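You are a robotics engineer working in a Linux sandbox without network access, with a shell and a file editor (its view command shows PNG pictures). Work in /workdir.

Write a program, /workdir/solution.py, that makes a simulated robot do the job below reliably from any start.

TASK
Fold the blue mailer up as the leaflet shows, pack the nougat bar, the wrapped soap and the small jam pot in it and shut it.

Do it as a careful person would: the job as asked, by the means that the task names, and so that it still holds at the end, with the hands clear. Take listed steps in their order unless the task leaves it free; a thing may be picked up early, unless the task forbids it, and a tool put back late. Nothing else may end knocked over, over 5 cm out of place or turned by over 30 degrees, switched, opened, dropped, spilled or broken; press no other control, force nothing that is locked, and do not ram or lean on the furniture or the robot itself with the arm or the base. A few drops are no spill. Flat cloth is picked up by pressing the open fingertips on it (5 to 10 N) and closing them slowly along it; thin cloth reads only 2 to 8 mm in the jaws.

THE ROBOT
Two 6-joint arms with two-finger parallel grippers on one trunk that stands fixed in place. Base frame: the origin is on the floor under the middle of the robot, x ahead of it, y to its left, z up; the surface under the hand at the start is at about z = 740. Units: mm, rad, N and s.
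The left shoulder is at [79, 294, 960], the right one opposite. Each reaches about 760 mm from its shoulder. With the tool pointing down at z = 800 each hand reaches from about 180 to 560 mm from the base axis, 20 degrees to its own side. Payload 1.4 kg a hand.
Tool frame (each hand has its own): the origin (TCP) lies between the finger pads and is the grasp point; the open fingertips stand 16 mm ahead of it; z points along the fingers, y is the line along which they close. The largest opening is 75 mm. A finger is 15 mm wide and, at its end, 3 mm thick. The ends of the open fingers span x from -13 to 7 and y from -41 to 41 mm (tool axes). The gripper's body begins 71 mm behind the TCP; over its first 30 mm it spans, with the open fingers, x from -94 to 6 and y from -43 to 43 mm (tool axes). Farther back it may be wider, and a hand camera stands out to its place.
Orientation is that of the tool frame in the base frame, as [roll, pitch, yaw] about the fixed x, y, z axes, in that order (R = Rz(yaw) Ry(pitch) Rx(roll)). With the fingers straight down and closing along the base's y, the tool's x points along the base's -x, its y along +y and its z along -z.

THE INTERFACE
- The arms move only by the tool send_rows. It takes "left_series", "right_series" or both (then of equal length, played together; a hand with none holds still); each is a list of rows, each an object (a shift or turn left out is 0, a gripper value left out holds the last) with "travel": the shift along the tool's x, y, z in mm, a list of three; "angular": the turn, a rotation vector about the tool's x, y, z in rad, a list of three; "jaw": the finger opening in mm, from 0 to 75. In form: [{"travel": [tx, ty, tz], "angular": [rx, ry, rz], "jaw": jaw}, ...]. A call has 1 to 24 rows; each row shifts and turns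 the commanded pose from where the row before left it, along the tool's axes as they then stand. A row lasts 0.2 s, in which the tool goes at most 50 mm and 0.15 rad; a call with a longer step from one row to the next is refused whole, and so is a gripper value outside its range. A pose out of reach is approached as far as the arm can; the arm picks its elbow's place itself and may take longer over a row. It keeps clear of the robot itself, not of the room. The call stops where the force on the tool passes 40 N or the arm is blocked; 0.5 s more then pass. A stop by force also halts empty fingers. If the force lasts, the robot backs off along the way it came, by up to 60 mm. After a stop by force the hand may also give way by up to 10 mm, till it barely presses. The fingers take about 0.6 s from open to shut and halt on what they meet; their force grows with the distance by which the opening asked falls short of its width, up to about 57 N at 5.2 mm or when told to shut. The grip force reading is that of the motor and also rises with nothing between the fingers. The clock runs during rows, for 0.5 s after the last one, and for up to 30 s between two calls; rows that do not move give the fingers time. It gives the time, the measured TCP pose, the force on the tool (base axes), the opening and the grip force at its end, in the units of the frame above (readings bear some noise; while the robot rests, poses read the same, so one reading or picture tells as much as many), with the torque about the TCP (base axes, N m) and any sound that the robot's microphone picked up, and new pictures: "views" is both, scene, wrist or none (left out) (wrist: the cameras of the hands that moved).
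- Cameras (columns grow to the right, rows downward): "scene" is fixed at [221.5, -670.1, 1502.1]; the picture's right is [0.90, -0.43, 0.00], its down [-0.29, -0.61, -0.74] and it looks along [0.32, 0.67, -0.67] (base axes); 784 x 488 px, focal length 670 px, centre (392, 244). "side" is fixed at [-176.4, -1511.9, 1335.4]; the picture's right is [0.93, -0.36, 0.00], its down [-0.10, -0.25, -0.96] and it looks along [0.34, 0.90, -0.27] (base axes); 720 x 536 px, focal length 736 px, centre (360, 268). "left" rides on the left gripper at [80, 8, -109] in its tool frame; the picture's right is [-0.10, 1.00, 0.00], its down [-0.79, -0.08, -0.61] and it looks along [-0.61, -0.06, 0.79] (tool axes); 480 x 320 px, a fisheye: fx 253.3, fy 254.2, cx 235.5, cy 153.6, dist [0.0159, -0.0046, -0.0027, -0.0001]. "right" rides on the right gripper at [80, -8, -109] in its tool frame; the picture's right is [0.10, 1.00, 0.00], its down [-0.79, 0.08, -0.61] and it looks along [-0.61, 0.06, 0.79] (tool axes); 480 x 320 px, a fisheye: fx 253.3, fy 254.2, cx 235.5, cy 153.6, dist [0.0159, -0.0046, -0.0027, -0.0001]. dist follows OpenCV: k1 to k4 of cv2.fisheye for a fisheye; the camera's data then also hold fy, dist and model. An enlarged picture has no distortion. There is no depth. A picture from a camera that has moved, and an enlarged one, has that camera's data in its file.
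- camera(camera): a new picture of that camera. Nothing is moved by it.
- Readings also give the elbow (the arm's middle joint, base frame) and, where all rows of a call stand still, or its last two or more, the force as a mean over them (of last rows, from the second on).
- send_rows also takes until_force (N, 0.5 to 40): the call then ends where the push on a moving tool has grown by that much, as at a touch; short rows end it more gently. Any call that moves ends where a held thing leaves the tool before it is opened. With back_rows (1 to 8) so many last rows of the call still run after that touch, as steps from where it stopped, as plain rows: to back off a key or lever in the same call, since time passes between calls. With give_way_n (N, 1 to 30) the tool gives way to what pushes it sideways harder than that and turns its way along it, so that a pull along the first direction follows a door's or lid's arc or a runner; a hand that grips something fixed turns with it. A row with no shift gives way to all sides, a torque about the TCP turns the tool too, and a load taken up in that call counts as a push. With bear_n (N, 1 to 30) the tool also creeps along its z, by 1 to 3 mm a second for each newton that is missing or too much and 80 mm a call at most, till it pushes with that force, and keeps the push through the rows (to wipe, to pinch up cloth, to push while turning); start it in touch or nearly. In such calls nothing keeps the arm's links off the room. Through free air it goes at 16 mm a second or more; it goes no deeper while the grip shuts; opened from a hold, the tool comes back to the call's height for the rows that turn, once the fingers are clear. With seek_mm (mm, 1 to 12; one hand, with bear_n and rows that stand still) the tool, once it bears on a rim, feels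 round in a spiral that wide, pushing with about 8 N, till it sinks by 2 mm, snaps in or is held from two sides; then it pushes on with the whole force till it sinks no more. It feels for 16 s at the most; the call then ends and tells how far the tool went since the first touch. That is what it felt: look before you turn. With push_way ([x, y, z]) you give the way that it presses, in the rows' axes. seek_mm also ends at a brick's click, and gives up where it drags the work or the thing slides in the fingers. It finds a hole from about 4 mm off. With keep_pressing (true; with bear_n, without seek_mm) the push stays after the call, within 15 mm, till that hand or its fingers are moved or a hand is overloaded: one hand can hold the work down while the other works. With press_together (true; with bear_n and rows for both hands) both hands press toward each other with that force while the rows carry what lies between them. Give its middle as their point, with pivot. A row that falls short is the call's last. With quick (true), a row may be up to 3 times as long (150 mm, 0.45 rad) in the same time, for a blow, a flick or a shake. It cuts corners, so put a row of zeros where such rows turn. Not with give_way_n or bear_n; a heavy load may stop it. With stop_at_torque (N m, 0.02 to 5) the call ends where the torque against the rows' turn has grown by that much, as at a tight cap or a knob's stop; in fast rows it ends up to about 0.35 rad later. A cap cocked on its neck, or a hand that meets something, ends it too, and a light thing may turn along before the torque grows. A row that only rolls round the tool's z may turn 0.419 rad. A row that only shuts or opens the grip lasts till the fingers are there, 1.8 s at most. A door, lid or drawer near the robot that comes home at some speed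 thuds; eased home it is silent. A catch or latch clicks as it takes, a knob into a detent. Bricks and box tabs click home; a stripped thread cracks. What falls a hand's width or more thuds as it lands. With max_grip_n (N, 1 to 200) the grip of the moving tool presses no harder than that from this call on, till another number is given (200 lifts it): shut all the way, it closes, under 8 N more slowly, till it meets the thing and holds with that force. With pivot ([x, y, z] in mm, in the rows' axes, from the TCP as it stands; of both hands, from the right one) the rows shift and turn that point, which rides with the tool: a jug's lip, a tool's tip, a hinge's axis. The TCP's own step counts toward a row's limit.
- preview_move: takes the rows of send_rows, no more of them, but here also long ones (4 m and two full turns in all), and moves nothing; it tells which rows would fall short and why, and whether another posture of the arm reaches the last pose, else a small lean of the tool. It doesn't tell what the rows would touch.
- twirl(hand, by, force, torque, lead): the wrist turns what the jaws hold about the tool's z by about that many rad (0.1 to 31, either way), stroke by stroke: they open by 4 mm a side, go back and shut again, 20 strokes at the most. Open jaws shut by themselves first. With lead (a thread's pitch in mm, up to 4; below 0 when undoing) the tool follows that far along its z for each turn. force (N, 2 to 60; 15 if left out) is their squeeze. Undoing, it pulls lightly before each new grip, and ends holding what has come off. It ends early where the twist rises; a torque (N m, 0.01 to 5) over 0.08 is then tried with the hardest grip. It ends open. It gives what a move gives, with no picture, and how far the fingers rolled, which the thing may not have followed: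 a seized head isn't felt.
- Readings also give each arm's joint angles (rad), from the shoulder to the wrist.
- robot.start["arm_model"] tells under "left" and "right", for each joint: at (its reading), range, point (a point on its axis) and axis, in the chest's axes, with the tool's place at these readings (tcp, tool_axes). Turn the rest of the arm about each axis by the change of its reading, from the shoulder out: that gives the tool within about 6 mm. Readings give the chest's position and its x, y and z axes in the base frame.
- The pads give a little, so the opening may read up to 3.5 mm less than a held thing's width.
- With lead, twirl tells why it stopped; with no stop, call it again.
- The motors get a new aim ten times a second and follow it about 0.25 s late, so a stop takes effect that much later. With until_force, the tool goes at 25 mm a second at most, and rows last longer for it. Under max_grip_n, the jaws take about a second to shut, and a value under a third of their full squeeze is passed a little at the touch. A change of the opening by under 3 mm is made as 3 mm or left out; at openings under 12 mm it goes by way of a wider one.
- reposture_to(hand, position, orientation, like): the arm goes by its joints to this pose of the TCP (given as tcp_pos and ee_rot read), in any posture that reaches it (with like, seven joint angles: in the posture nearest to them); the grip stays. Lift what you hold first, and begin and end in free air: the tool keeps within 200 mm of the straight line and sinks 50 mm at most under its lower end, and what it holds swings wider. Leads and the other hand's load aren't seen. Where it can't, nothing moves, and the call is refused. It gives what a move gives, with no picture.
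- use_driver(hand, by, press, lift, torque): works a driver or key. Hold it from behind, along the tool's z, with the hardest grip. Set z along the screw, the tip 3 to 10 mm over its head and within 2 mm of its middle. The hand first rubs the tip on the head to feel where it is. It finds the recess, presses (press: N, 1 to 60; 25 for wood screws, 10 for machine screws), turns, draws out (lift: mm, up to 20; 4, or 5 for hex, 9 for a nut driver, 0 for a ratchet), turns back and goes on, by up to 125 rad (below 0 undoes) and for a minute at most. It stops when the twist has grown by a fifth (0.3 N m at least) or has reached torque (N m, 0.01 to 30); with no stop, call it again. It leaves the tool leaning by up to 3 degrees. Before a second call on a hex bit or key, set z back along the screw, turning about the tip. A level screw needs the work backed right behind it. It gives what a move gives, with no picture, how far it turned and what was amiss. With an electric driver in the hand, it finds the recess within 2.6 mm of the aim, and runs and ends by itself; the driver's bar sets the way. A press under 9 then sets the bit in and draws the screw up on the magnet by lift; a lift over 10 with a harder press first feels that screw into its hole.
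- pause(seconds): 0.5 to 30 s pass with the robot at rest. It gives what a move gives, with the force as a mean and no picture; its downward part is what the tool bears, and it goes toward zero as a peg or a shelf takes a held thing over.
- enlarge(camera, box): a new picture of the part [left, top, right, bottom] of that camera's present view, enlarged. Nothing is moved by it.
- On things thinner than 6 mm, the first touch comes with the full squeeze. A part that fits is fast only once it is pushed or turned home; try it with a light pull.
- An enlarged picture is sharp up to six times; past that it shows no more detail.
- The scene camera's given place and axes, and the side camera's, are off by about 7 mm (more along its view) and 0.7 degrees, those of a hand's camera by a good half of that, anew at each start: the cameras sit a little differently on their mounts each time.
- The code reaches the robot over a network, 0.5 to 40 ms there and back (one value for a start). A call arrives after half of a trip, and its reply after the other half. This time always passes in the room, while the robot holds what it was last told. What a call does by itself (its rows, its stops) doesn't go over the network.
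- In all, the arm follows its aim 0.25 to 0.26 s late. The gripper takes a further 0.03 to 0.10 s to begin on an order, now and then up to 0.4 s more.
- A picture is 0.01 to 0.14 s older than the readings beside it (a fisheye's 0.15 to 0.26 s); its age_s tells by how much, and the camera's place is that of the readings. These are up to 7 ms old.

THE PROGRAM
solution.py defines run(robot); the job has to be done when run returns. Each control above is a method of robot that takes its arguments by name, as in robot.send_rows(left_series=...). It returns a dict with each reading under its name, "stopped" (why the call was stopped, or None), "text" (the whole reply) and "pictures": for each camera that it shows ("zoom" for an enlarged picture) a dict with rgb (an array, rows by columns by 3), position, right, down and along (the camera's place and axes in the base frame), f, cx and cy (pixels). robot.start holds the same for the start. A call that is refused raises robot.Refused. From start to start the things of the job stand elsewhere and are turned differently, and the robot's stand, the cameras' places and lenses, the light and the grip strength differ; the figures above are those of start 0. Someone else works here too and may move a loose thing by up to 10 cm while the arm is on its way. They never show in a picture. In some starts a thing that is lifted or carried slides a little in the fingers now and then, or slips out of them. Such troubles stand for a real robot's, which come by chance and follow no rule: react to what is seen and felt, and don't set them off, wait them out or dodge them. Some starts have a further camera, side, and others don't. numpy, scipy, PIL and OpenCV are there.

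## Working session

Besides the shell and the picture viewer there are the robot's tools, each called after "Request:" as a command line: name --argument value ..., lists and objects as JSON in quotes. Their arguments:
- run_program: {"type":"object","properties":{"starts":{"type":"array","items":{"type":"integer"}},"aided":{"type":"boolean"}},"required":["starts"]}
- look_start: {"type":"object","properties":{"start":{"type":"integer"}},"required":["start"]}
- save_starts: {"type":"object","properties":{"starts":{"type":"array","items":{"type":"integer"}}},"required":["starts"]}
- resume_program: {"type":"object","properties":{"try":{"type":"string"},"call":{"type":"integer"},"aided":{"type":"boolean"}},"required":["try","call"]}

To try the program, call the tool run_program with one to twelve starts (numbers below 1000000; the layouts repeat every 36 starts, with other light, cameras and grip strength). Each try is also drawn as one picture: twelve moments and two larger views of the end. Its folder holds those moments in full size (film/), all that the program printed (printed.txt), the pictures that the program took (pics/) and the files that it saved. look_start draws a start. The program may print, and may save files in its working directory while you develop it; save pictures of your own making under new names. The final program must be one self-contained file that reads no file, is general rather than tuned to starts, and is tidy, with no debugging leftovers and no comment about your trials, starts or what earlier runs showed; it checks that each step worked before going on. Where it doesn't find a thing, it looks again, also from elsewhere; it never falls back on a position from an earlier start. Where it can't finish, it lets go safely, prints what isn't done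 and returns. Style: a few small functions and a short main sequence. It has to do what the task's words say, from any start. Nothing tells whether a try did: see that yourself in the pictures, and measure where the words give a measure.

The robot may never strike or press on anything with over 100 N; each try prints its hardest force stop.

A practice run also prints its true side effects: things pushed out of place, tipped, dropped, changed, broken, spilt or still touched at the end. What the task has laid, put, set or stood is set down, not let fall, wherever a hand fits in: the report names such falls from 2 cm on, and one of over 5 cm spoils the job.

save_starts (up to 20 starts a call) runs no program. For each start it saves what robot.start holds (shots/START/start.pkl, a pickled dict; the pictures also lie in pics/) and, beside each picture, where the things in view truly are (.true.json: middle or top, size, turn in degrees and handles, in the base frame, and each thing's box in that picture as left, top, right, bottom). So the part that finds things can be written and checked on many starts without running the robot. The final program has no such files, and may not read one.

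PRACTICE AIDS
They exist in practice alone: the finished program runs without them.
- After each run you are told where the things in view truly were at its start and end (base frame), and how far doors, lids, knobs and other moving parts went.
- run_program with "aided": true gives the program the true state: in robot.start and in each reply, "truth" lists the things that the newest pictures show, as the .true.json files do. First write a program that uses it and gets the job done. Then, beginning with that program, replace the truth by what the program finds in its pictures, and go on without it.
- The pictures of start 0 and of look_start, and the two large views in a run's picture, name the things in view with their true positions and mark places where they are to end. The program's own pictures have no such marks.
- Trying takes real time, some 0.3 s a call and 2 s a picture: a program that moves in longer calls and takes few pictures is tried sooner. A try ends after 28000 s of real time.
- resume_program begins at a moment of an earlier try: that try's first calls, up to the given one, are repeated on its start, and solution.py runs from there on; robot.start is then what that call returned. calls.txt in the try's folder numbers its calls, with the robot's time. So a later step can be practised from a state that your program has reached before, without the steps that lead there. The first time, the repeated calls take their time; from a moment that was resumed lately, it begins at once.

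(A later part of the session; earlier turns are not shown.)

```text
truly, parts that move: blue mailer front wall turns from 90 (shut) to 0 (open) degrees: 0 at the start, 0 to 82.1 on the way, 40.7 at the end; blue mailer right front ear turns from 90 (shut) to 0 (open) degrees: -0 at the start, -0.2 to -0 on the way, -0.2 at the end; blue mailer right outer wall turns from 90 (shut) to 0 (open) degrees: -0 at the start, -0 to 0.5 on the way, 0.1 at the end; blue mailer right wall top turns from 90 (shut) to 0 (open) degrees: 0 at the start, 0 to 0.1 on the way, 0.1 at the end; blue mailer back wall turns from 90 (shut) to 0 (open) degrees: -0 at the start, -0 to 1.9 on the way, -0 at the end; blue mailer right back ear turns from 90 (shut) to 0 (open) degrees: 0 at the start, 0 to 0.2 on the way, 0 at the end; blue mailer left front ear turns from 90 (shut) to 0 (open) degrees: -0 at the start, -0.2 to -0 on the way, -0.2 at the end; blue mailer right inner wall turns from 90 (shut) to 0 (open) degrees: 0 at the start, 0 to 0.1 on the way, 0.1 at the end
Stopped: the back ear was not caught. Not done: folding it, packing the goods, shutting the lid

start 430: the program ran to its end; ended at 560 s after 347 calls; force stops 0; side effects: none; picture: runs/132_start430/film.png
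truly, at the start (base frame, mm): blue mailer middle [350.0, -266.0, 741.0], turned -77.0 degrees; nougat bar middle [335.0, 14.0, 748.0], turned 176.0 degrees; blue mailer inside top [354.0, -265.0, 743.0], turned -77.0 degrees; wrapped soap middle [580.0, 0.0, 750.0], turned 98.0 degrees; small jam pot middle [492.0, 96.0, 755.0], turned -47.0 degrees; blue mailer front wall middle [265.0, -285.0, 741.0], turned to 0.0 degrees (shut 90.0, open 0.0); blue mailer left front ear middle [241.0, -173.0, 741.0], turned to -0.0 degrees (shut 90.0, open 0.0); blue mailer left outer wall middle [323.0, -145.0, 741.0], turned to -0.0 degrees (shut 90.0, open 0.0); blue mailer back wall middle [435.0, -247.0, 741.0], turned to -0.0 degrees (shut 90.0, open 0.0); blue mailer right front ear middle [291.0, -397.0, 741.0], turned to -0.0 degrees (shut 90.0, open 0.0); blue mailer left wall top middle [316.0, -112.0, 741.0], turned to 0.0 degrees (shut 90.0, open 0.0); blue mailer right outer wall middle [377.0, -387.0, 741.0], turned to -0.0 degrees (shut 90.0, open 0.0); blue mailer left back ear middle [409.0, -135.0, 741.0], turned to 0.0 degrees (shut 90.0, open 0.0); blue mailer left inner wall middle [308.0, -79.0, 741.0], turned to 0.0 degrees (shut 90.0, open 0.0); blue mailer right wall top middle [384.0, -420.0, 741.0], turned to 0.0 degrees (shut 90.0, open 0.0); blue mailer right back ear middle [459.0, -360.0, 741.0], turned to 0.0 degrees (shut 90.0, open 0.0)
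truly, at the end (base frame, mm): blue mailer middle [392.0, -83.0, 741.0], turned -90.0 degrees; nougat bar middle [395.0, -84.0, 751.0], turned 179.0 degrees; blue mailer inside top [396.0, -83.0, 743.0], turned -90.0 degrees; wrapped soap middle [397.0, -41.0, 753.0], turned 179.0 degrees; small jam pot middle [384.0, -129.0, 758.0], turned -23.0 degrees; blue mailer right wall top middle [391.0, -173.0, 803.0], turned to 81.1 degrees (shut 90.0, open 0.0); blue mailer right front ear middle [359.0, -173.0, 771.0], turned to 89.5 degrees (shut 90.0, open 0.0); blue mailer right outer wall middle [391.0, -176.0, 772.0], turned to 89.6 degrees (shut 90.0, open 0.0); blue mailer right inner wall middle [391.0, -169.0, 774.0], turned to 98.2 degrees (shut 90.0, open 0.0); blue mailer right lid wing middle [391.0, -164.0, 778.0], turned to 91.7 degrees (shut 90.0, open 0.0); blue mailer right back ear middle [422.0, -173.0, 770.0], turned to 89.5 degrees (shut 90.0, open 0.0); blue mailer lid middle [392.0, -83.0, 800.0], turned to 91.2 degrees (shut 90.0, open 0.0); blue mailer front wall middle [335.0, -83.0, 772.0], turned to 89.1 degrees (shut 90.0, open 0.0); blue mailer tuck flap middle [338.0, -83.0, 771.0], turned to 88.4 degrees (shut 90.0, open 0.0); blue mailer back wall middle [447.0, -83.0, 772.0], turned to 91.3 degrees (shut 90.0, open 0.0); blue mailer left wall top middle [392.0, 7.0, 803.0], turned to 80.3 degrees (shut 90.0, open 0.0)
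truly, parts that move: blue mailer front wall turns from 90 (shut) to 0 (open) degrees: 0 at the start, 0 to 138.1 on the way, 89.1 at the end; blue mailer left front ear turns from 90 (shut) to 0 (open) degrees: -0 at the start, -2.5 to 165.8 on the way, 89.5 at the end; blue mailer left outer wall turns from 90 (shut) to 0 (open) degrees: -0 at the start, -4.6 to 90.5 on the way, 89.6 at the end; blue mailer back wall turns from 90 (shut) to 0 (open) degrees: -0 at the start, -1.2 to 92.4 on the way, 91.3 at the end; blue mailer right front ear turns from 90 (shut) to 0 (open) degrees: -0 at the start, -2.5 to 172 on the way, 89.5 at the end; blue mailer left wall top turns from 90 (shut) to 0 (open) degrees: 0 at the start, -1 to 80.4 on the way, 80.3 at the end; blue mailer right outer wall turns from 90 (shut) to 0 (open) degrees: -0 at the start, -1.2 to 90.4 on the way, 89.6 at the end; blue mailer left back ear turns from 90 (shut) to 0 (open) degrees: 0 at the start, -1.1 to 171.8 on the way, 89.5 at the end
The mailer is folded, packed and shut.
```

View /workdir/runs/132_start429/film.png

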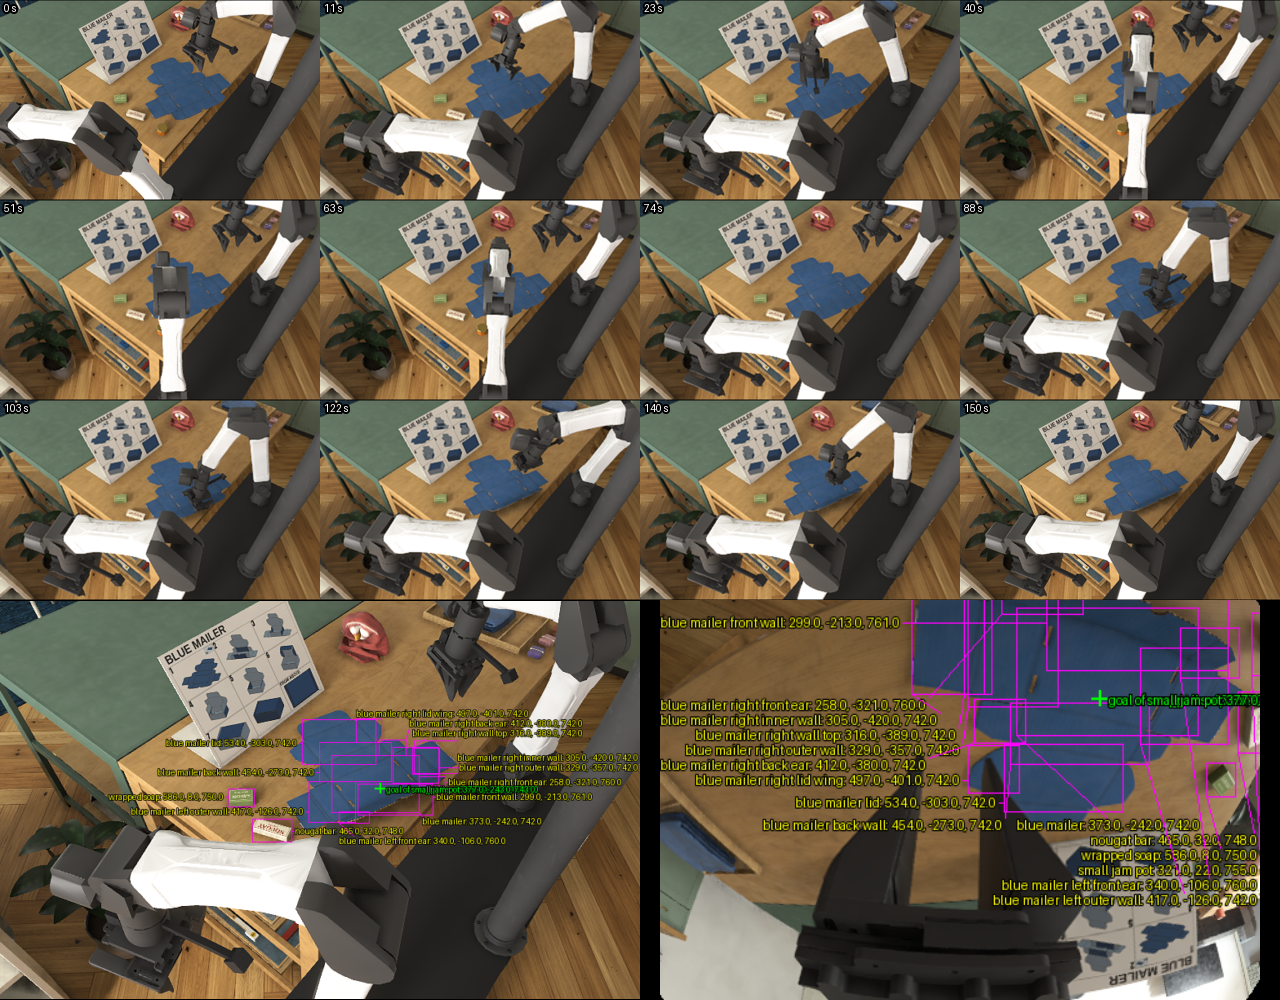

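```bash
cd /workdir && sed -n 1,260p src/d_fold.py
```

```text
# ---------------------------------------------------------------- front and back walls

PINCH_V = -25
FORK_LEAN = 14
HANGING = 28
ONE_CARD, TWO_CARDS, DOUBLE_WALL = (1.3, 4.5), (4.3, 9), (6.5, 11)
FINGER = np.array([(x, s * y, z) for z, y, xs in ((16, 3, (5, -8)), (5, 4.5, (6, -17)), (-5, 6, (6.5, -25)),
                                                  (-15, 7.5, (7, -34)), (-25, 9, (8, -45)), (-37, 13, (9, -60)))
                   for x in xs for s in (1, -1)], float)


def up(height):
    return shift(z=height)


def sweep(start, end, step):
    return np.linspace(start, end, int(abs(end - start) / step) + 2)[1:]


def shut(bot, hand, **how):
    """Closes the fingers where they are."""
    grip = bot.aim(hand)
    bot.move(hand, up(1) @ grip, up(.5) @ grip, grip, jaw=0, **how)


def grips(bot, hand, least, most):
    """Whether the shutting fingers end on something that thick; folded card may take some seconds to give way."""
    for _ in range(5):
        if bot.opening(hand) >= most:
            bot.reply = bot.robot.pause(seconds=.5)
    return least < bot.opening(hand) < most


def pry_pose(tilt, opening=72, back=0):
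    """One fingertip on the base just inside the front crease, the other beyond the front wall's edge."""
    return tool_at(rot(V, tilt) @ facing(-Z, -V), (-47 - back, PINCH_V, CARD / 2), fingertip(-1, opening))


def fork(rest, angle, extra=0):
    """One finger under the edge of the front wall, which rested at rest and is now at angle; gives the opening too."""
    def edge(angle):
        return apply(panel('front', front=angle), (-117.7, PINCH_V, -CARD / 2))

    depth = (edge(rest)[2] - .75) / cos(FORK_LEAN)
    width = depth * cos(FORK_LEAN + angle) / sin(FORK_LEAN + angle) + CARD + extra
    return tool_at(rot(V, -FORK_LEAN) @ facing(-Z, -V), edge(angle), fingertip(1, width) - depth * Z), width, depth


def handier_place(bot, least_x):
    """A pose near the blank's own where its front wall is easier to reach, away from the goods and the leaflet."""
    def ease(box):
        return bot.arms[RIGHT].ease([box @ goal for goal in goals], least_elbow=.95)

    goals = pry_pose(-14), pry_pose(34)
    old, best = apply(bot.box, EDGE_PLACE), (ease(bot.box), None)
    changes = [(x, y, turn) for x in range(-60, 41, 20) for y in range(0, -181, -30) for turn in range(0, -41, -10)]
    if best[0] > .03:
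        return None
    for x, y, turn in sorted(changes, key=lambda change: norm(vec(*change) * (1, .7, 4))):
        moved = shift(x, y) @ bot.box @ pose(rot(Z, turn))
        new = apply(moved, EDGE_PLACE)
        left_edge = np.where(abs(new[:, :1] - old[:, 0]) < 25, old[:, 1], -70).max(1)
        if (best[0] < .13 and new[:, 0].max() < max(old[:, 0].max() + 21, 600) and moved[0, 3] > least_x
                and (new[:, 1] < left_edge + 3).all()):
            best = max(best, (ease(moved), moved), key=lambda pair: pair[0])
    return best[1]


def slide_blank(bot, place):
    """Slides the blank there under both fingertips; pressed on a side flap, it turns with them."""
    arm, change = bot.arms[RIGHT], place @ inv(bot.box)
    spots = [apply(bot.box, (0, v, CARD / 2)) for v in (-190, -125, -40, 30)]
    start = max((tool_at(leaning(arm.bearing(spot), lean), spot) for spot in spots for lean in (5, 20)),
                key=lambda start: min(.15, arm.ease([start, change @ start])))
    way = (inv(place) @ (change @ start - start))[:3, 3]
    bot.go(RIGHT, up(60) @ start, up(5) @ start, jaw=56)
    bot.go(RIGHT, start, step=2, push=-9 * Z)
    bot.box = place
    bot.go(RIGHT, change @ start, step=8, turn=3, push=4.5 * way / norm(way) - 9 * Z)
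    bot.go(RIGHT, up(50) @ change @ start, step=12)


def refind_blank(bot):
    """Looks for the blank from high above its last known place."""
    arm, above = bot.arms[RIGHT], bot.box[:3, 3] + 160 * Z
    bot.go(RIGHT, max((tool_at(leaning(arm.bearing(above), lean), above) for lean in (10, 25, 40)),
                      key=lambda goal: min(.15, arm.ease([goal]))), jaw=72)
    found = find_blank([bot.photograph(RIGHT)], heading(bot.box[:, 0]) + np.arange(-48, 49, 3))
    bot.box = bot.box if found is None else found
    bot.look(RIGHT, {'front': 8})


def hover_at_front(bot, least_x):
    """Comes over the front wall and looks until the blank is found right under the hand and in easy reach."""
    for _ in range(6):
        place, before = handier_place(bot, least_x), bot.box
        if place is not None:
            slide_blank(bot, place)
        else:
            bot.move(RIGHT, up(45) @ pry_pose(-2), jaw=72)
            if bot.look(RIGHT, {'front': 8}) and norm(twist(inv(before) @ bot.box)) < 20:
                return
        refind_blank(bot)
    raise Stuck('the front wall could not be reached')


def pry_front(bot, press):
    """Holds the base down with one finger while the other catches the front wall's edge and tips it up."""
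    bot.move(RIGHT, up(4) @ pry_pose(-2), jaw=72)
    bot.move(RIGHT, pry_pose(-2), step=2, push=-8 * Z)
    bot.move(RIGHT, *[pry_pose(-2)] * 3, push=-press * Z)
    bot.move(RIGHT, *[pry_pose(-2, back=-k) for k in (.2, .4, .6)], jaw=0, max_grip_n=10, push=-press * Z)
    width = bot.opening(RIGHT)
    bot.move(RIGHT, *[pry_pose(tilt, width, 36 - width / 2) for tilt in sweep(0, 32, 4)], push=(2 - press) * Z)
    bot.go(RIGHT, jaw=75, push=(2 - press) * Z, max_grip_n=200)
    bot.folds['front'] = bot.folds.get('front', 0) * .6 + 12


def front_grip(angle, height, v=PINCH_V, skew=0):
    """The fingers on both faces of the front wall, with their tips so high above its crease."""
    return panel('front', front=angle) @ tool_at(rot(Z, skew) @ facing(U, -V), (-56.5 - height, v, 0))


def pinch_front(bot):
    """Gets one finger under the half-raised front wall and lifts it upright between both."""
    def lift(angles, **how):
        bot.move(RIGHT, *[fork(rest, angle)[0] for angle in angles], **how)

    rest = bot.folds['front']
    start, width, depth = fork(rest, rest, 8)
    bot.move(RIGHT, shift(-7, 0, 30) @ start, shift(-7, 0, 1) @ start, jaw=min(75, width))
    bot.move(RIGHT, fork(rest, rest, 4)[0], step=4)
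    lift(np.linspace(rest, rest + 3, 5), jaw=0, max_grip_n=12, push=-5 * Z)
    lift(sweep(rest + 3, rest + 13, 3), push=-5 * Z)
    lift(sweep(rest + 13, 90 - FORK_LEAN, 6), jaw=0, max_grip_n=200, push=-6 * Z)
    bot.move(RIGHT, front_grip(88, 63 - depth), push=-4 * Z)
    bot.folds['front'] = 87
    if grips(bot, RIGHT, *ONE_CARD) and bot.look(RIGHT, {'front': 2}):
        u, v, _ = apply(inv(bot.box @ panel('front', **bot.folds)) @ bot.measured(RIGHT), TIP)
        return -56.5 - u, v
    bot.go(RIGHT, jaw=50)
    bot.folds['front'] = rest


def take_front_wall(bot):
    """Ends with the front wall upright in the right hand; gives the grip's height and place along it."""
    press, least_x = 25, bot.box[0, 3] - 75
    for _ in range(12):
        try:
            hover_at_front(bot, least_x)
            if bot.folds['front'] < 17:
                pry_front(bot, press)
            elif grip := pinch_front(bot):
                return grip
        except Blocked:
            press = max(19, press - 2)
            bot.go(RIGHT, jaw=75, max_grip_n=200)
            bot.go(RIGHT, up(25) @ bot.arms[RIGHT].goal)
    raise Stuck('the front wall could not be raised')


def overbend_walls(bot):
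    """By a back ear of the hanging blank, bends the front and back creases far over and lets the back one set."""
    def ear_grip(v=100):
        return tool_at(facing(-V, -U), (88, v, 0))

    def bent(front, back=0):
        return about(-56.5 * U, V, HANGING - front) @ panel('back', back=back) @ ear_grip()

    bot.move(LEFT, ear_grip(200), jaw=70)
    bot.move(LEFT, ear_grip(), step=25)
    shut(bot, LEFT)
    if not grips(bot, LEFT, *ONE_CARD):
        raise Stuck('the back ear was not caught')
    bot.move(LEFT, *map(bent, sweep(HANGING, 148, 7)))
    bot.move(LEFT, *map(bent, sweep(148, 15, 7)))
    bot.move(LEFT, *[bent(15, angle) for angle in sweep(0, 160, 7)])
    bot.robot.pause(seconds=25)
    bot.move(LEFT, *[bent(15, angle) for angle in sweep(160, 80, 7)], bent(HANGING, 70))


def crease_walls(bot, grip, place):
    """Hangs the blank from its front wall to have the walls creased, and then sets it down at the place."""
    hinge = pose(rot(Z, 20) @ rot(U, 35), (300, -80, 980)) @ shift(56.5)
    bot.move(RIGHT, up(60) @ front_grip(85, *grip), up(220) @ front_grip(62, *grip),
             inv(bot.box) @ hinge @ front_grip(62, *grip), step=25, turn=6)
    bot.box = hinge @ about(-56.5 * U, V, 62 - HANGING)
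    try:
        overbend_walls(bot)
    finally:
        bot.go(LEFT, jaw=60)
        bot.go(LEFT, bot.arms[LEFT].goal @ up(-90))
        bot.park(LEFT)
        bot.box = place
        bot.move(RIGHT, up(150) @ front_grip(62, *grip), up(40) @ front_grip(70, *grip),
                 up(2) @ front_grip(88, *grip), step=20)
    bot.move(RIGHT, front_grip(75, *grip), front_grip(62, *grip), jaw=36)
    bot.folds = {'front': 58, 'back': 66}


def regrasp_front(bot, angle):
    """Takes the leaning front wall near its right end; tells whether it is in the fingers."""
    bot.move(RIGHT, front_grip(angle, 100, -55, 25))
    if not bot.look(RIGHT, {'front': 5, 'back': 8, 'lid': 4}, slack=10):
        return False
    bot.move(RIGHT, *[front_grip(angle, height, -55, 25) for height in (80, 50, 33)], jaw=44, step=20)
    bot.move(RIGHT, *[front_grip(angle + more, 33, -55, 25) for more in (1, 3, 5, 7)], jaw=0)
    if grips(bot, RIGHT, *ONE_CARD):
        return True
    bot.go(RIGHT, jaw=44)
    return False


def hold_front(bot):
    """Holds the blank down by its upright front wall, clear of the left ears."""
    place = bot.box
    if not any(regrasp_front(bot, angle) for angle in (62, 60, 66)):
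        raise Stuck('the front wall was not caught again')
    bot.move(RIGHT, front_grip(90, 33, -55, 25), push=-4 * Z)
    bot.box, bot.folds['front'] = place, 90
    bot.press(RIGHT, front_grip(90, 33, -55, 25), step=15, push=-10 * Z)


# ---------------------------------------------------------------- ears

def rod(side, azimuth, pitch):
    """The tool's axes with the shut fingers reaching in from that side, turned by azimuth toward the lid."""
    return facing(vec(sin(azimuth) * cos(pitch), -side * cos(azimuth) * cos(pitch), -sin(pitch)),
                  vec(-cos(azimuth), -side * sin(azimuth), 0))


def front_ear_path(side):
    """The shut fingers sweep the front ear round until it nearly lies on the front wall."""
    axes = facing(vec(.18, -.84 if side > 0 else .36, -1), side * V)
    wall, path = panel('front', front=90), []
    finger = (FINGER - TIP) @ axes.T @ wall[:3, :3]
    finger = finger[finger[:, 0] > -22]
    for angle in (-25, 0, 20, 40, 60, 80, 100, 120, 135, 150, 160, 168, 174):
        normal = vec(0, -side * sin(angle), cos(angle))
        touch = vec(-91.5, side * (89.9 + 38 * cos(angle)), 38 * sin(angle)) - normal * CARD / 2
        path.append(tool_at(axes, apply(wall, touch - finger[(finger @ normal).argmax()] * (0, 1, 1))))
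    return path


def back_ear_path(side, wall):
    way = ((0, -22, 172), (0, -16, 124), (.05, 2, 127), (.2, 20, 122), (.5, 34, 106), (.75, 37, 86), (.9, 29, 64),
           (1, 18, 55), (1, 10, 52), (1, 5, 52))
    return [tool_at(rod(side, 25 + 21 * part, 32 + 8 * part), apply(panel('back', back=wall), (80.5, side * v, off)))
            for part, off, v in way]


def fold_front_ear(bot, hand):
    """Sweeps the front ear round; tells whether the fingers got past it instead of catching on its edge."""
    side, ear, path = SIDE[hand], hand + ' front ear', front_ear_path(SIDE[hand])
    bot.move(hand, shift(0, side * 40, 90) @ path[0], jaw=0)
    bot.look(hand, {'back': 4, 'lid': 3, **({ear: 20} if ear in bot.folds else {})}, shifts=(0, -8))
    bot.move(hand, shift(0, side * 10, 30) @ path[0], path[0])
    bot.move(hand, *path[1:-3], step=15)
    if bot.lag(hand) > 15:
        bot.move(hand, path[5], path[3], up(70) @ path[3])
```

```bash
cd /workdir && sed -n 72,112p runs/132_start429/calls.txt | cut -c1-260; ls runs/132_start429 runs/132_start429/pics | head -60
```

```text
72 80.3 s send_rows
73 81.7 s send_rows
74 87.6 s send_rows
75 90.2 s send_rows
76 91.1 s send_rows
77 92.6 s send_rows
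78 93.6 s pause
79 93.7 s camera
80 94.9 s send_rows
81 96.0 s send_rows
82 97.4 s send_rows
83 103.3 s send_rows
84 106.7 s send_rows
85 107.6 s send_rows
86 109.1 s send_rows
87 110.1 s pause
88 110.2 s camera
89 111.6 s send_rows
90 112.5 s send_rows
91 114.3 s send_rows
92 115.6 s send_rows
93 117.8 s send_rows
94 118.7 s send_rows
95 119.7 s pause
96 119.7 s camera
97 122.2 s send_rows
98 122.9 s send_rows
99 125.7 s send_rows
100 128.2 s send_rows
101 129.5 s send_rows
102 130.7 s send_rows
103 131.8 s send_rows
104 132.9 s send_rows
105 135.5 s send_rows
106 139.7 s send_rows
107 141.4 s send_rows
108 143.2 s send_rows
109 143.9 s send_rows
110 145.0 s send_rows
111 145.9 s send_rows
112 149.5 s send_rows
runs/132_start429:
calls.txt
film
film.png
pics
printed.txt
solution.py

runs/132_start429/pics:
000_left.json
000_left.png
000_right.json
000_right.png
000_scene.json
000_scene.png
000_side.json
000_side.png
002_left.json
002_left.png
004_right.json
004_right.png
009_right.json
009_right.png
013_right.json
013_right.png
016_right.json
016_right.png
020_right.json
020_right.png
023_right.json
023_right.png
027_right.json
027_right.png
031_right.json
031_right.png
034_zoom.json
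034_zoom.png
037_zoom.json
037_zoom.png
041_zoom.json
041_zoom.png
046_left.json
046_left.png
050_left.json
050_left.png
053_left.json
053_left.png
057_left.json
057_left.png
061_left.json
061_left.png
064_left.json
064_left.png
068_left.json
068_left.png
071_zoom.json
071_zoom.png
075_zoom.json
075_zoom.png
078_zoom.json
```

```bash
cd /workdir && sed -n 260,463p src/d_fold.py
```

```text
        bot.move(hand, path[5], path[3], up(70) @ path[3])
        bot.folds[ear] = 45
        return False
    bot.move(hand, *path[-3:], shift(-2) @ path[-1], push=-4.5 * U)
    bot.move(hand, path[-5], path[-7], shift(0, side * 20, 70) @ path[-7])
    bot.folds[ear] = 87
    return True


def fold_ears(bot, hand):
    """Overbends both ears of the hand's side so that they stay turned in."""
    if not any(fold_front_ear(bot, hand) for _ in range(3)):
        raise Stuck(f'the {hand} front ear was not folded')
    side = SIDE[hand]
    bot.move(hand, shift(-30, side * 40, 90) @ back_ear_path(side, bot.folds['back'])[0])
    bot.look(hand, {'back': 4, 'lid': 3, hand + ' front ear': 5})
    path = back_ear_path(side, bot.folds['back'] - 2 * (side > 0))
    bot.move(hand, *path[:2])
    bot.move(hand, *path[2:], step=15)
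    bot.move(hand, path[-3], shift(-10, side * 10, 70) @ path[-3])
    bot.folds[hand + ' back ear'] = 87


def stroke_back_wall(bot):
    """A stroke along the top of the left back ear pulls the back wall up; it springs back only a little."""
    start, *stroke = [tool_at(rod(1, 20, 12), (u, 73, z)) for u, z in ((38, 63), (30, 61), (20, 57), (12, 53))]
    bot.move(LEFT, shift(0, 10, 43) @ start, up(33) @ start)
    bot.move(LEFT, start, step=12, push=-6 * Z)
    bot.move(LEFT, *stroke, step=6, push=-8 * Z)
    bot.move(LEFT, up(15) @ stroke[-1], up(45) @ stroke[-1], shift(-20, 80, 75) @ stroke[-1])
    bot.folds['back'] = 80


def astride_axes(side, tilt, lean):
    return rot(U, -side * tilt) @ rot(V, -lean) @ facing(-Z, -U)


def at_ears(side, u, v, height):
    return tool_at(astride_axes(side, 0, 38), (u, side * v, height))


def right_walls(bot):
    """Takes the right ears and turns the back and front walls upright, against the hold of the left double wall."""
    def grip(wall, angle):
        way, u = (1, 20) if wall == 'back' else (-1, -11)
        return about(way * 56.5 * U, way * V, 90 - angle) @ at_ears(-1, u, 89.9, 26)

    presses = {wall: [12, 15, 19, 19, 22, 22] for wall in ('back', 'front')}
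    hover = shift(-45, -15, 60) @ grip('back', 88)
    while all(presses.values()):
        bot.move(RIGHT, hover, jaw=30)
        bot.look(RIGHT, {'front': 8, 'back': 8, 'lid': 3, 'right back ear': 4}, slack=3)
        wall = min(presses, key=bot.folds.get)
        angle = bot.folds[wall]
        if angle > 85:
            bot.move(RIGHT, shift(0, -75, 10) @ hover)
            return
        bot.move(RIGHT, shift(-15, 0, 45) @ grip(wall, angle), grip(wall, angle), step=20)
        shut(bot, RIGHT)
        bot.go(LEFT, jaw=0, max_grip_n=12)
        bot.press(RIGHT, *[grip(wall, 88)] * 3, turn=2.5, push=-presses[wall].pop(0) * Z)
        bot.go(LEFT, jaw=0, max_grip_n=200)
        bot.folds[wall] = 87
        bot.move(RIGHT, grip(wall, 88), grip(wall, 88), shift(-15, 0, 45) @ grip(wall, 88), jaw=30)
    raise Stuck('the walls would not stay upright')


# ---------------------------------------------------------------- side walls

def astride(side, height, opening=9):
    """One finger on each face of the side wall."""
    return tool_at(astride_axes(side, 0, 30), (-8, side * (94.5 - opening / 2), height))


def caliper(side, fold, low=32):
    """One fingertip backs the upright outer wall, the other holds the inner wall at that fold."""
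    along = np.interp(fold, (90, 150), (45, 51))
    inner = (vec(93.3 - 6.8 * sin(fold / 2), 61 + 6.8 * cos(fold / 2)) + along * vec(-sin(fold), cos(fold))
             + CARD / 2 * vec(cos(fold), sin(fold)))
    span = vec(94.6, low) - inner
    v, z = inner + span / 2
    return tool_at(astride_axes(side, -heading(span), 30), (-8, side * v, z)), norm(span)


def raise_side(bot, hand, lift):
    """The other hand lifts this side of the box and lowers its flap onto the fingers, which push it up and over."""
    side, holder = SIDE[hand], OTHER[hand]
    (over, width), hold = caliper(side, 70), bot.aim(holder)

    def finger(v, z, opening=0):
        return tool_at(over[:3, :3], (-8, side * v, z), fingertip(-side, opening))

    pokes = [(7, 190, 100)] + [(u, v, z) for u, z in ((20, 36), (-8, 24)) for v in (125, 85, 85, 125)]
    bot.move(hand, *[at_ears(side, *poke) for poke in pokes], jaw=0)
    bot.move(hand, finger(255, 135))
    bot.move(holder, lift @ hold, step=15)
    bot.move(hand, finger(260, 55), finger(185, 57))
    bot.move(holder, *[blend(hold, lift @ hold, part) for part in (.7, .45, .25, .12, .05)])
    bot.press(holder, hold, hold, hold, push=-8 * Z)
    bot.folds.update({hand + ' outer': 28, hand + ' top': 5, hand + ' inner': 5})
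    bot.move(hand, finger(152, 88), finger(120, 98, width / 2), finger(95, 106, width), jaw=(0, width / 2, width),
             step=20)
    bot.move(hand, finger(72, 105, width), finger(56, 94, width), over, step=15)
    rolls, widths = zip(*[caliper(side, fold, np.interp(fold, (90, 150), (32, 13)))
                          for fold in (90, 105, 120, 135, 148)])
    bot.move(hand, *rolls, jaw=widths)
    bot.folds.update({f'{hand} {name}': 90 for name in ('front ear', 'back ear', 'outer', 'top', 'inner')})


def squeeze_side(bot, hand):
    """Squeezes the rolled inner wall flat on the ears, which clamps them."""
    side, widths = SIDE[hand], (38, 32, 25, 18, 11)
    bot.move(hand, *[astride(side, 9 + k, width - 2) for k, width in enumerate(widths)], jaw=widths, max_grip_n=200)
    bot.move(hand, *[astride(side, height) for height in (13.5, 14, 14.5)], jaw=0)
    if not grips(bot, hand, *DOUBLE_WALL):
        raise Stuck(f'the {hand} wall did not roll over')


def press_tabs(bot, hand):
    """Leans the hand till its palm lies on the double wall and sinks with a light grip till both tabs have clicked."""
    def palm(height, u=36):
        return tool_at(astride_axes(side, 0, 47), (u, side * 90, height))

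    def creep(height, **how):
        if bot.clicks < 2:
            bot.move(hand, *[up(height * k / 4) @ bot.aim(hand) for k in range(1, 5)], **how)

    def sink(step, lowest, most, **how):
        while bot.clicks < 2 and apply(bot.aim(hand), TIP)[2] > lowest and bot.reply[hand + '_contact_force'][2] < most:
            creep(-step, **how)

    side = SIDE[hand]
    if bot.clicks >= 2:
        return
    bot.move(hand, astride(side, 16), astride(side, 20), palm(30, 0), palm(30, 42), palm(26), jaw=13, step=10, turn=4)
    for grip in 9, 12, 6, 9, 12:
        if bot.clicks < 2:
            with suppress(Blocked):
                bot.move(hand, palm(14), jaw=12, step=4, max_grip_n=200)
                sink(2.5, 3, 14)
                creep(2, jaw=0, max_grip_n=grip)
                sink(1.5, -9, 27, jaw=0, max_grip_n=grip)
            bot.move(hand, palm(14), palm(20), palm(26), jaw=14, max_grip_n=200)
    if not bot.clicks:
        raise Stuck(f'the tabs of the {hand} wall did not click')
    bot.move(hand, astride(side, 26), jaw=18, turn=5)


def hold_side(bot, hand):
    side = SIDE[hand]
    bot.move(hand, *[astride(side, height) for height in (80, 78, 55, 39)], jaw=26)
    bot.move(hand, *[astride(side, height) for height in (38, 37.5, 37)], jaw=0)
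    if not grips(bot, hand, *DOUBLE_WALL):
        raise Stuck(f'the {hand} wall was not caught')


def release_side(bot, hand, away):
    grip = bot.aim(hand)
    bot.move(hand, up(1) @ grip, up(2) @ grip, up(3) @ grip, shift(-10, 0, 70) @ grip, shift(*away) @ grip, jaw=28)


def release_front(bot):
    grip = bot.aim(RIGHT)
    bot.go(RIGHT, jaw=40)
    bot.move(RIGHT, grip @ up(-50), shift(0, -60, 40) @ grip @ up(-50))


def carry(bot, hand, place, height=6):
    """The hand that holds the box takes it there."""
    grip = bot.aim(hand)
    bot.move(hand, up(height) @ grip, inv(bot.box) @ place @ up(height) @ grip, step=25, turn=5)
    bot.box = place
    bot.press(hand, grip, push=-6 * Z)


def fold_tray(bot):
    """Steps 2 to 5 of the leaflet. The left wall clamps the ears until the right one is locked."""
    x = 395 + np.clip(bot.box[0, 3] - 450, 0, 15)
    grip = take_front_wall(bot)
    crease_walls(bot, grip, on_table(x, -280, -12))
    hold_front(bot)
    fold_ears(bot, LEFT)
    bot.move(LEFT, shift(0, 130, 30) @ bot.aim(LEFT))
    carry(bot, RIGHT, on_table(x - 10, -175, -25), 4)
    stroke_back_wall(bot)
    raise_side(bot, LEFT, about(-150 * V, U, 15))
    squeeze_side(bot, LEFT)
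    release_front(bot)
    carry(bot, LEFT, on_table(x + 5, -175, -10))
    fold_ears(bot, RIGHT)
    right_walls(bot)
    left_clicks, bot.clicks = bot.clicks, 0
    raise_side(bot, RIGHT, up(25) @ about(93.3 * V, -U, 14))
    squeeze_side(bot, RIGHT)
    press_tabs(bot, RIGHT)
    shut(bot, RIGHT, push=-8 * Z)
    bot.clicks = left_clicks
    press_tabs(bot, LEFT)
    release_side(bot, LEFT, (-20, 120, 130))
    carry(bot, RIGHT, on_table(x, -185, -40))
    release_side(bot, RIGHT, (10, -40, 150))
    bot.park(RIGHT)
```

```bash
cd /workdir && cat src/c_robot.py
```

```text
# ---------------------------------------------------------------- the arms

TIP = vec(-1.5, 0, 16)
SAG = np.radians([0, .06, 0, .46, .3, 0])
GIVE = SAG + 1 / vec(200, 280, 240, 20, 14, 10)
FLAW_SPREAD = np.r_[200 * np.radians([.5, .7, .7, 3, 2, 4]), [1] * 3, [6] * 3, [1.4] * 3, [10] * 3]
SIX = [0, 1, 3, 4, 5, 6]
STRAIGHT_ELBOW = .42


class Blocked(Stuck):
    """A move was stopped by force."""


def read_pose(reply, hand):
    return pose(Rotation.from_euler('xyz', reply[hand + '_ee_rot']).as_matrix(), reply[hand + '_tcp_pos'])


def read_joints(reply, hand):
    return np.array(reply[hand + '_joint angles'])[SIX]


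def facing(way, camera_side):
    """The tool's axes with the fingers along way and the camera toward camera_side."""
    z = way / norm(way)
    y = np.cross(z, camera_side) / norm(np.cross(z, camera_side))
    return np.stack([np.cross(y, z), y, z], 1)


def leaning(azimuth, lean=0, tilt=0, roll=0):
    """The tool's axes, pointing down and by lean toward azimuth, with the camera behind."""
    return rot(Z, azimuth) @ rot(V, -lean) @ rot(U, tilt) @ rot(Z, roll) @ facing(-Z, -U)


def tool_at(axes, place, point=TIP):
    """The tool's pose that brings its point to the place."""
    return pose(axes, np.asarray(place, float) - axes @ point)


def fingertip(side, opening):
    return TIP + side * opening / 2 * V


def trunk_room(tool):
    """How far the camera, the gripper's sides and the wrist keep from the trunk, whose lower part juts out."""
    x, _, z = apply(tool, [(80, 0, -109), (0, 43, -85), (0, -43, -85), (0, 43, 0), (0, -43, 0), (0, 0, -240)]).T
    return np.maximum(x - 183, np.minimum(z - 880, x - 125)).min()


class Arm:
    """An arm's kinematics, the flaws of its readings (joints, camera, shoulder) and its present aim."""

    def __init__(self, start, hand):
        model, chest = start['arm_model'][hand], np.array(start['chest position'])
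        self.rest, self.limits = np.array(model['at'])[SIX], np.array(model['range'])[SIX]
        self.limits[2, 0] = STRAIGHT_ELBOW
        self.points, self.axes = np.array(model['point'])[SIX] + chest, np.array(model['axis'])[SIX]
        self.axes /= norm(self.axes, axis=1)[:, None]
        self.tool = pose(Rotation.from_matrix(np.array(model['tool_axes']).T).as_matrix(), model['tcp'] + chest)
        self.hand, self.flaws, self.tip_offset = hand, np.zeros(18), np.zeros(3)
        self.mount = inv(read_pose(start, hand)) @ camera_pose(start['pictures'][hand])
        self.goal, self.sent, self.push = read_pose(start, hand), read_pose(start, hand), np.zeros(3)
        self.adrift = False

    def forward(self, joints):
        """The tool's pose, and a point and the way of each joint's axis."""
        frame, points, axes = np.eye(4), [], []
        for point, axis, angle in zip(self.points, self.axes, np.degrees(joints - self.rest)):
            points.append(apply(frame, point))
            axes.append(frame[:3, :3] @ axis)
            frame = frame @ about(point, axis, angle)
        return frame @ self.tool, np.array(points), np.array(axes)

    def inverse(self, target, joints):
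        for _ in range(30):
            tool, points, axes = self.forward(joints)
            error = np.r_[target[:3, 3] - tool[:3, 3], 200 * rotvec(target @ inv(tool))]
            if norm(error) < .05:
                break
            jac = np.vstack([np.cross(axes, tool[:3, 3] - points).T, 200 * axes.T])
            change = np.linalg.solve(jac.T @ jac + 25 * np.eye(6), jac.T @ error)
            joints = np.clip(joints + change * min(1, .5 / (abs(change).max() + 1e-9)), *self.limits.T)
        return joints, norm(error)

    def sagged(self, joints):
        """The joints' angles with the wrist's bending under the hand's weight."""
        tool, points, axes = self.forward(joints)
        moment = .7 * apply(tool, (-44, 0, -100)) + .35 * points[5] + .45 * points[4] - 1.5 * points
        return joints + SAG * (np.cross(moment, -9.81e-3 * Z) * axes).sum(1)

    def true_camera(self, sagged, carried, flaws):
        wrist = self.forward(sagged + flaws[:6] / 200)[0]
        shoulder = shift(*self.points[0]) @ untwist(flaws[12:]) @ shift(*-self.points[0])
        return shoulder @ wrist @ carried @ untwist(flaws[6:12])

    def true_tool(self, joints, read=None):
        carried = self.mount if read is None else inv(self.forward(joints)[0]) @ read @ self.mount
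        return self.true_camera(self.sagged(joints), carried, self.flaws) @ inv(self.mount) @ shift(*self.tip_offset)

    def command(self, goal, push, joints):
        """The pose to ask for so that the tool truly is at the goal and pushes there with that force."""
        asked = goal
        for _ in range(3):
            joints, miss = self.inverse(asked, joints)
            tool, points, axes = self.forward(joints)
            asked = goal @ inv(self.true_tool(joints)) @ tool
        torques = np.cross(axes, apply(tool, TIP) - points) @ push / 1000
        return self.forward(joints + GIVE * torques)[0] @ inv(tool) @ asked, joints, miss

    def jammed(self, joints, target):
        """Whether the wrist was pushed past its range, from where it follows no rows even to a target in reach."""
        return (joints != np.clip(joints, *self.limits.T))[3:].any() and self.inverse(target, joints)[1] < 1

    def bearing(self, place):
        return heading(place[:2] - self.points[0, :2])

    def ease(self, goals, least_elbow=0):
        """How far these poses keep from the joints' ends and from the trunk; below 0 they are out of reach."""
        joints, worst = vec(-np.radians(self.bearing(goals[0][:3, 3])), 1, 1.2, .5, 1.57, 0), 1
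        for goal in goals:
            asked, joints, miss = self.command(goal, np.zeros(3), joints)
            worst = min(worst, trunk_room(asked) / 150, joints[2] - least_elbow,
                        abs(joints[:, None] - self.limits).min() - miss / 50)
        return worst


class Bot:
    """The robot, with what it knows of the mailer: its pose (box) and the angles of its creases (folds)."""

    def __init__(self, robot):
        self.robot, self.reply = robot, robot.start
        self.arms = {hand: Arm(robot.start, hand) for hand in SIDE}
        self.box, self.folds, self.clicks = np.eye(4), {}, 0

    def opening(self, hand):
        return self.reply[hand + '_grip_width']

    def measured(self, hand):
        return self.arms[hand].true_tool(read_joints(self.reply, hand), read_pose(self.reply, hand))

    def lag(self, hand):
        """How far the fingertips have stayed off their aim."""
        return norm(apply(self.measured(hand), TIP) - apply(self.arms[hand].goal, TIP))

    def aim(self, hand):
        """The hand's present aim in the mailer's frame."""
        return inv(self.box) @ self.arms[hand].goal

    def move(self, hand, *goals, **how):
        """Like go, with the poses in the mailer's frame."""
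        self.go(hand, *[self.box @ goal for goal in goals], **how)

    def press(self, hand, *goals, **how):
        """Like move, for a push that a stop by force may end."""
        with suppress(Blocked):
            self.move(hand, *goals, **how)

    def go(self, hand, *goals, jaw=None, push=(0, 0, 0), step=40, turn=7, **options):
        """Moves through true poses; jaw is one opening or one for each pose, push a force in the mailer's axes."""
        arm, way = self.arms[hand], []
        goals, push = goals or [arm.goal], self.box[:3, :3] @ push
        jaws = np.broadcast_to(np.array(jaw, float), len(goals))
        for k, goal in enumerate(goals):
            count = max(steps_between(arm.goal, goal, step, turn), 1 + (not way and norm(push - arm.push) > 1))
            for part in np.arange(1, count + 1) / count:
                way.append((blend(arm.goal, goal, part), jaws[k] * part + jaws[max(k - 1, 0)] * (1 - part)))
            arm.goal = goal
        ticks, joints = [], read_joints(self.reply, hand)
        for k, (goal, opening) in enumerate(way):
            force = arm.push + (push - arm.push) * min(1, (k + 1) / min(len(way), 3))
            asked, joints, _ = arm.command(goal, force, joints)
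            ticks.append((asked, opening))
        arm.push = push
        self.send(hand, ticks, options)

    def send(self, hand, ticks, options, again=2):
        """Sends commanded poses with openings. The other hand keeps its aim.

        A stop by force ends the move; it goes on after a thing has left the fingers, and once after the arm stalled.
        """
        arm, other, played, rows = self.arms[hand], self.arms[OTHER[hand]], [], []
        while ticks and len(rows) < 24:
            target, opening = ticks[0]
            count = steps_between(arm.sent, target, 49, 8.3)
            played.append((blend(arm.sent, target, 1 / count), opening))
            step, arm.sent = inv(arm.sent) @ played[-1][0], played[-1][0]
            rows.append({'travel': step[:3, 3].tolist(), 'angular': rotvec(step).tolist()})
            if not np.isnan(opening):
                rows[-1]['jaw'] = float(np.clip(opening, 0, 75))
            ticks = ticks[count == 1:]
        resting = read_pose(self.reply, other.hand)
        self.reply = self.robot.send_rows(**{hand + '_series': rows}, **options)
        text, stopped = self.reply['text'], self.reply['stopped']
        self.clicks += sum(line.count('click') for line in text.splitlines() if line.startswith('heard'))
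        if stopped or 'out of reach' in text:
            arm.sent, arm.adrift = read_pose(self.reply, hand), True
            row = re.search(r'row (\d+)', stopped or '')
            ticks = played[int(row[1]) - 1 if row else -1:] + ticks
            again -= 1
        if stopped:
            held, other.sent, other.adrift = other.sent, resting, True
            if again >= -1:
                self.send(other.hand, [(held, np.nan)], {}, -1)
            if not ('left the tool' in stopped or 'was blocked' in stopped and again > 0):
                arm.goal, arm.push = self.measured(hand), np.zeros(3)
                raise Blocked(f'the {hand} hand met something')
        elif 'out of reach' in text and arm.jammed(read_joints(self.reply, hand), ticks[0][0]):
            self.reposture(hand, ticks[0][0])
        if ticks and again >= 0:
            self.send(hand, ticks, options, again)

    def park(self, hand, **how):
        self.go(hand, tool_at(leaning(20 * SIDE[hand], 10), (290, SIDE[hand] * 400, 950)), **how)

    def reposture(self, hand, target):
        """After a stop the commanded pose is known only roughly; in free air a move by the joints sets it anew."""
        arm = self.arms[hand]
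        if arm.adrift and not arm.push.any():
            with suppress(self.robot.Refused):
                self.reply = self.robot.reposture_to(
                    hand=hand, position=target[:3, 3].tolist(), like=list(self.reply[hand + '_joint angles']),
                    orientation=Rotation.from_matrix(target[:3, :3]).as_euler('xyz').tolist())
                arm.sent, arm.adrift = target, False

    def photograph(self, hand):
        """A picture from the hand's camera, with that camera's true pose."""
        self.reposture(hand, self.arms[hand].sent)
        self.reply = self.robot.pause(seconds=.5)
        arm, joints = self.arms[hand], read_joints(self.reply, hand)
        picture = self.robot.camera(camera=hand)['pictures'][hand]
        carried = inv(arm.forward(joints)[0]) @ camera_pose(picture)
        return picture, arm.true_camera(arm.sagged(joints), carried, arm.flaws)

    def look(self, hand, loose={}, slack=5, shifts=(0,)):
        """Brings the mailer's pose and the loose folds up to date from the hand's camera; fits from each shift."""
        def merit(fit):
            return fit[0] - .2 * norm(twist(inv(box) @ camera @ inv(fit[1])))

        picture, camera = self.photograph(hand)
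        box, spread = on_table(*self.box[:2, 3], heading(self.box[:, 0])), vec(2, 2, 2 * slack, slack, slack, 1.5)
        starts = [(box @ shift(u), self.folds) for u in shifts]
        starts += [(box, {**self.folds, name: self.folds.get(name, 0) + s * loose[name]})
                   for name in loose for s in (-1, 1) if loose[name] >= 8]
        starts.append((follow_mailer(picture, camera, box, self.folds), self.folds))
        fit = max((fit_mailer(picture, inv(at) @ camera, folds, spread, loose) for at, folds in starts), key=merit)
        if merit(fit) >= 34:
            self.box, self.folds = camera @ inv(fit[1]), fit[2]
        return merit(fit) >= 34


# ---------------------------------------------------------------- calibration

def measure_blank(bot, hand, sights):
    """Fits the flat blank in the hand's picture and adds that sight to the list."""
    picture, camera = bot.photograph(hand)
    arm, joints = bot.arms[hand], read_joints(bot.reply, hand)
    found = find_blank([(picture, camera)], heading(bot.box[:, 0]) + np.arange(-24, 25, 2))
    count, view, _, information = max((fit_mailer(picture, inv(box) @ camera, {}, np.full(6, 100), {})
                                       for box in (bot.box, found) if box is not None), key=lambda fit: fit[0])
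    if count >= 60:
        doubt = .4 * np.linalg.inv(information) + np.diag([.6] * 3 + [.7] * 3) ** 2
        carried = inv(arm.forward(joints)[0]) @ camera_pose(picture)
        sights.append((hand, arm.sagged(joints), carried, view, np.linalg.cholesky(np.linalg.inv(doubt)).T))


def solve_flaws(bot, sights):
    """Finds the blank's pose and both arms' flaws from all sights; gives each sight's misfit."""
    def unpack(x):
        return on_table(x[0], x[1], x[2] / 3), {LEFT: x[3:21], RIGHT: x[21:]}

    def residual(x):
        box, flaws = unpack(x)
        misfits = [weight @ twist(inv(box @ view) @ bot.arms[hand].true_camera(sagged, carried, flaws[hand]))
                   for hand, sagged, carried, view, weight in sights]
        return np.concatenate([x[3:] / np.tile(FLAW_SPREAD, 2)] + misfits)

    x = np.r_[bot.box[:2, 3], 3 * heading(bot.box[:, 0]), bot.arms[LEFT].flaws, bot.arms[RIGHT].flaws]
    x = least_squares(residual, x, 2)[0]
    bot.box, flaws = unpack(x)
    for hand in SIDE:
        bot.arms[hand].flaws = flaws[hand]
    return norm(residual(x)[36:].reshape(-1, 6), axis=1)


def first_in_reach(arm, goals):
    return next((goal for goal in goals if arm.ease([goal]) > .08), None)


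def measure_tips(bot, hand):
    """Brings the fingertips so near the blank that they show against it, and finds their true places."""
    arm, offsets = bot.arms[hand], []
    ray = TIP - arm.mount[:3, 3]
    for u, v, height in (0, 30, 50), (14, 18, 42), (-14, 6, 46):
        behind = apply(bot.box, (u, v * SIDE[hand], 0))
        turns = [leaning(arm.bearing(behind), lean) for lean in range(0, 45, 5)]
        goal = first_in_reach(arm, [tool_at(axes, behind + axes @ ray * height / (axes[2] @ ray)) for axes in turns])
        if goal is not None:
            bot.go(hand, goal, jaw=75)
            bot.reply = bot.robot.pause(seconds=.5)
            picture = bot.robot.enlarge(camera=hand, box=[145, 90, 335, 170])['pictures']['zoom']
            camera = inv(read_pose(bot.reply, hand)) @ camera_pose(picture)
            offsets.append(find_tips(picture, camera, bot.opening(hand)))
    offsets = [offset for offset in offsets if offset is not None]
    if offsets:
        arm.tip_offset = np.median(offsets, 0)
    return bool(offsets)


def survey_blank(bot, hand, sights):
    """Looks at the blank in several postures; tells whether the sights agree, but for one at the most."""
    arm, known, spare = bot.arms[hand], len(sights), 1
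    middle = apply(bot.box, (20, np.clip(150 * SIDE[hand] - bot.box[1, 3], -60, 60), 0))
    for lean, tilt, roll, height in ((10, 0, 0, 170), (10, 20, 70, 120), (35, 0, 60, 130), (40, -15, -10, 90),
                                     (30, 10, -70, 130), (0, -20, -70, 110), (0, 0, 0, 80)):
        turns = [leaning(arm.bearing(middle), lean + extra, tilt, roll) for extra in sorted(range(-30, 50, 5), key=abs)]
        goal = first_in_reach(arm, [pose(axes, middle + height * (Z - axes[:, 2] * (1, 1, 0))) for axes in turns])
        if goal is not None:
            bot.go(hand, goal, jaw=75)
            measure_blank(bot, hand, sights)
            while (misfits := solve_flaws(bot, sights)).max(initial=0) > 8:
                if not spare or len(sights) == known:
                    return False
                del sights[known + misfits[known:].argmax()]
                spare -= 1
    return sum(sight[0] == hand for sight in sights) >= 5 and measure_tips(bot, hand)


def calibrate(bot):
    """Learns where the hands truly are, with the flat blank as the target; starts anew if that was moved."""
    views = [(picture, camera_pose(picture)) for picture in bot.robot.start['pictures'].values()]
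    for _ in range(3):
        found, sights = find_blank(views, range(-90, 91, 3)), []
        if found is not None:
            bot.box = found
            for hand in SIDE:
                measure_blank(bot, hand, sights)
            solve_flaws(bot, sights)
            bot.park(LEFT)
            if survey_blank(bot, RIGHT, sights):
                bot.park(RIGHT)
                if survey_blank(bot, LEFT, sights):
                    bot.park(LEFT)
                    return
        for hand in SIDE:
            bot.arms[hand].flaws = np.zeros(18)
            bot.go(hand, tool_at(leaning(-20 * SIDE[hand]), (320, SIDE[hand] * 170, 950)))
        views = [bot.photograph(hand) for hand in SIDE]
    raise Stuck('the flat mailer was not found')
```

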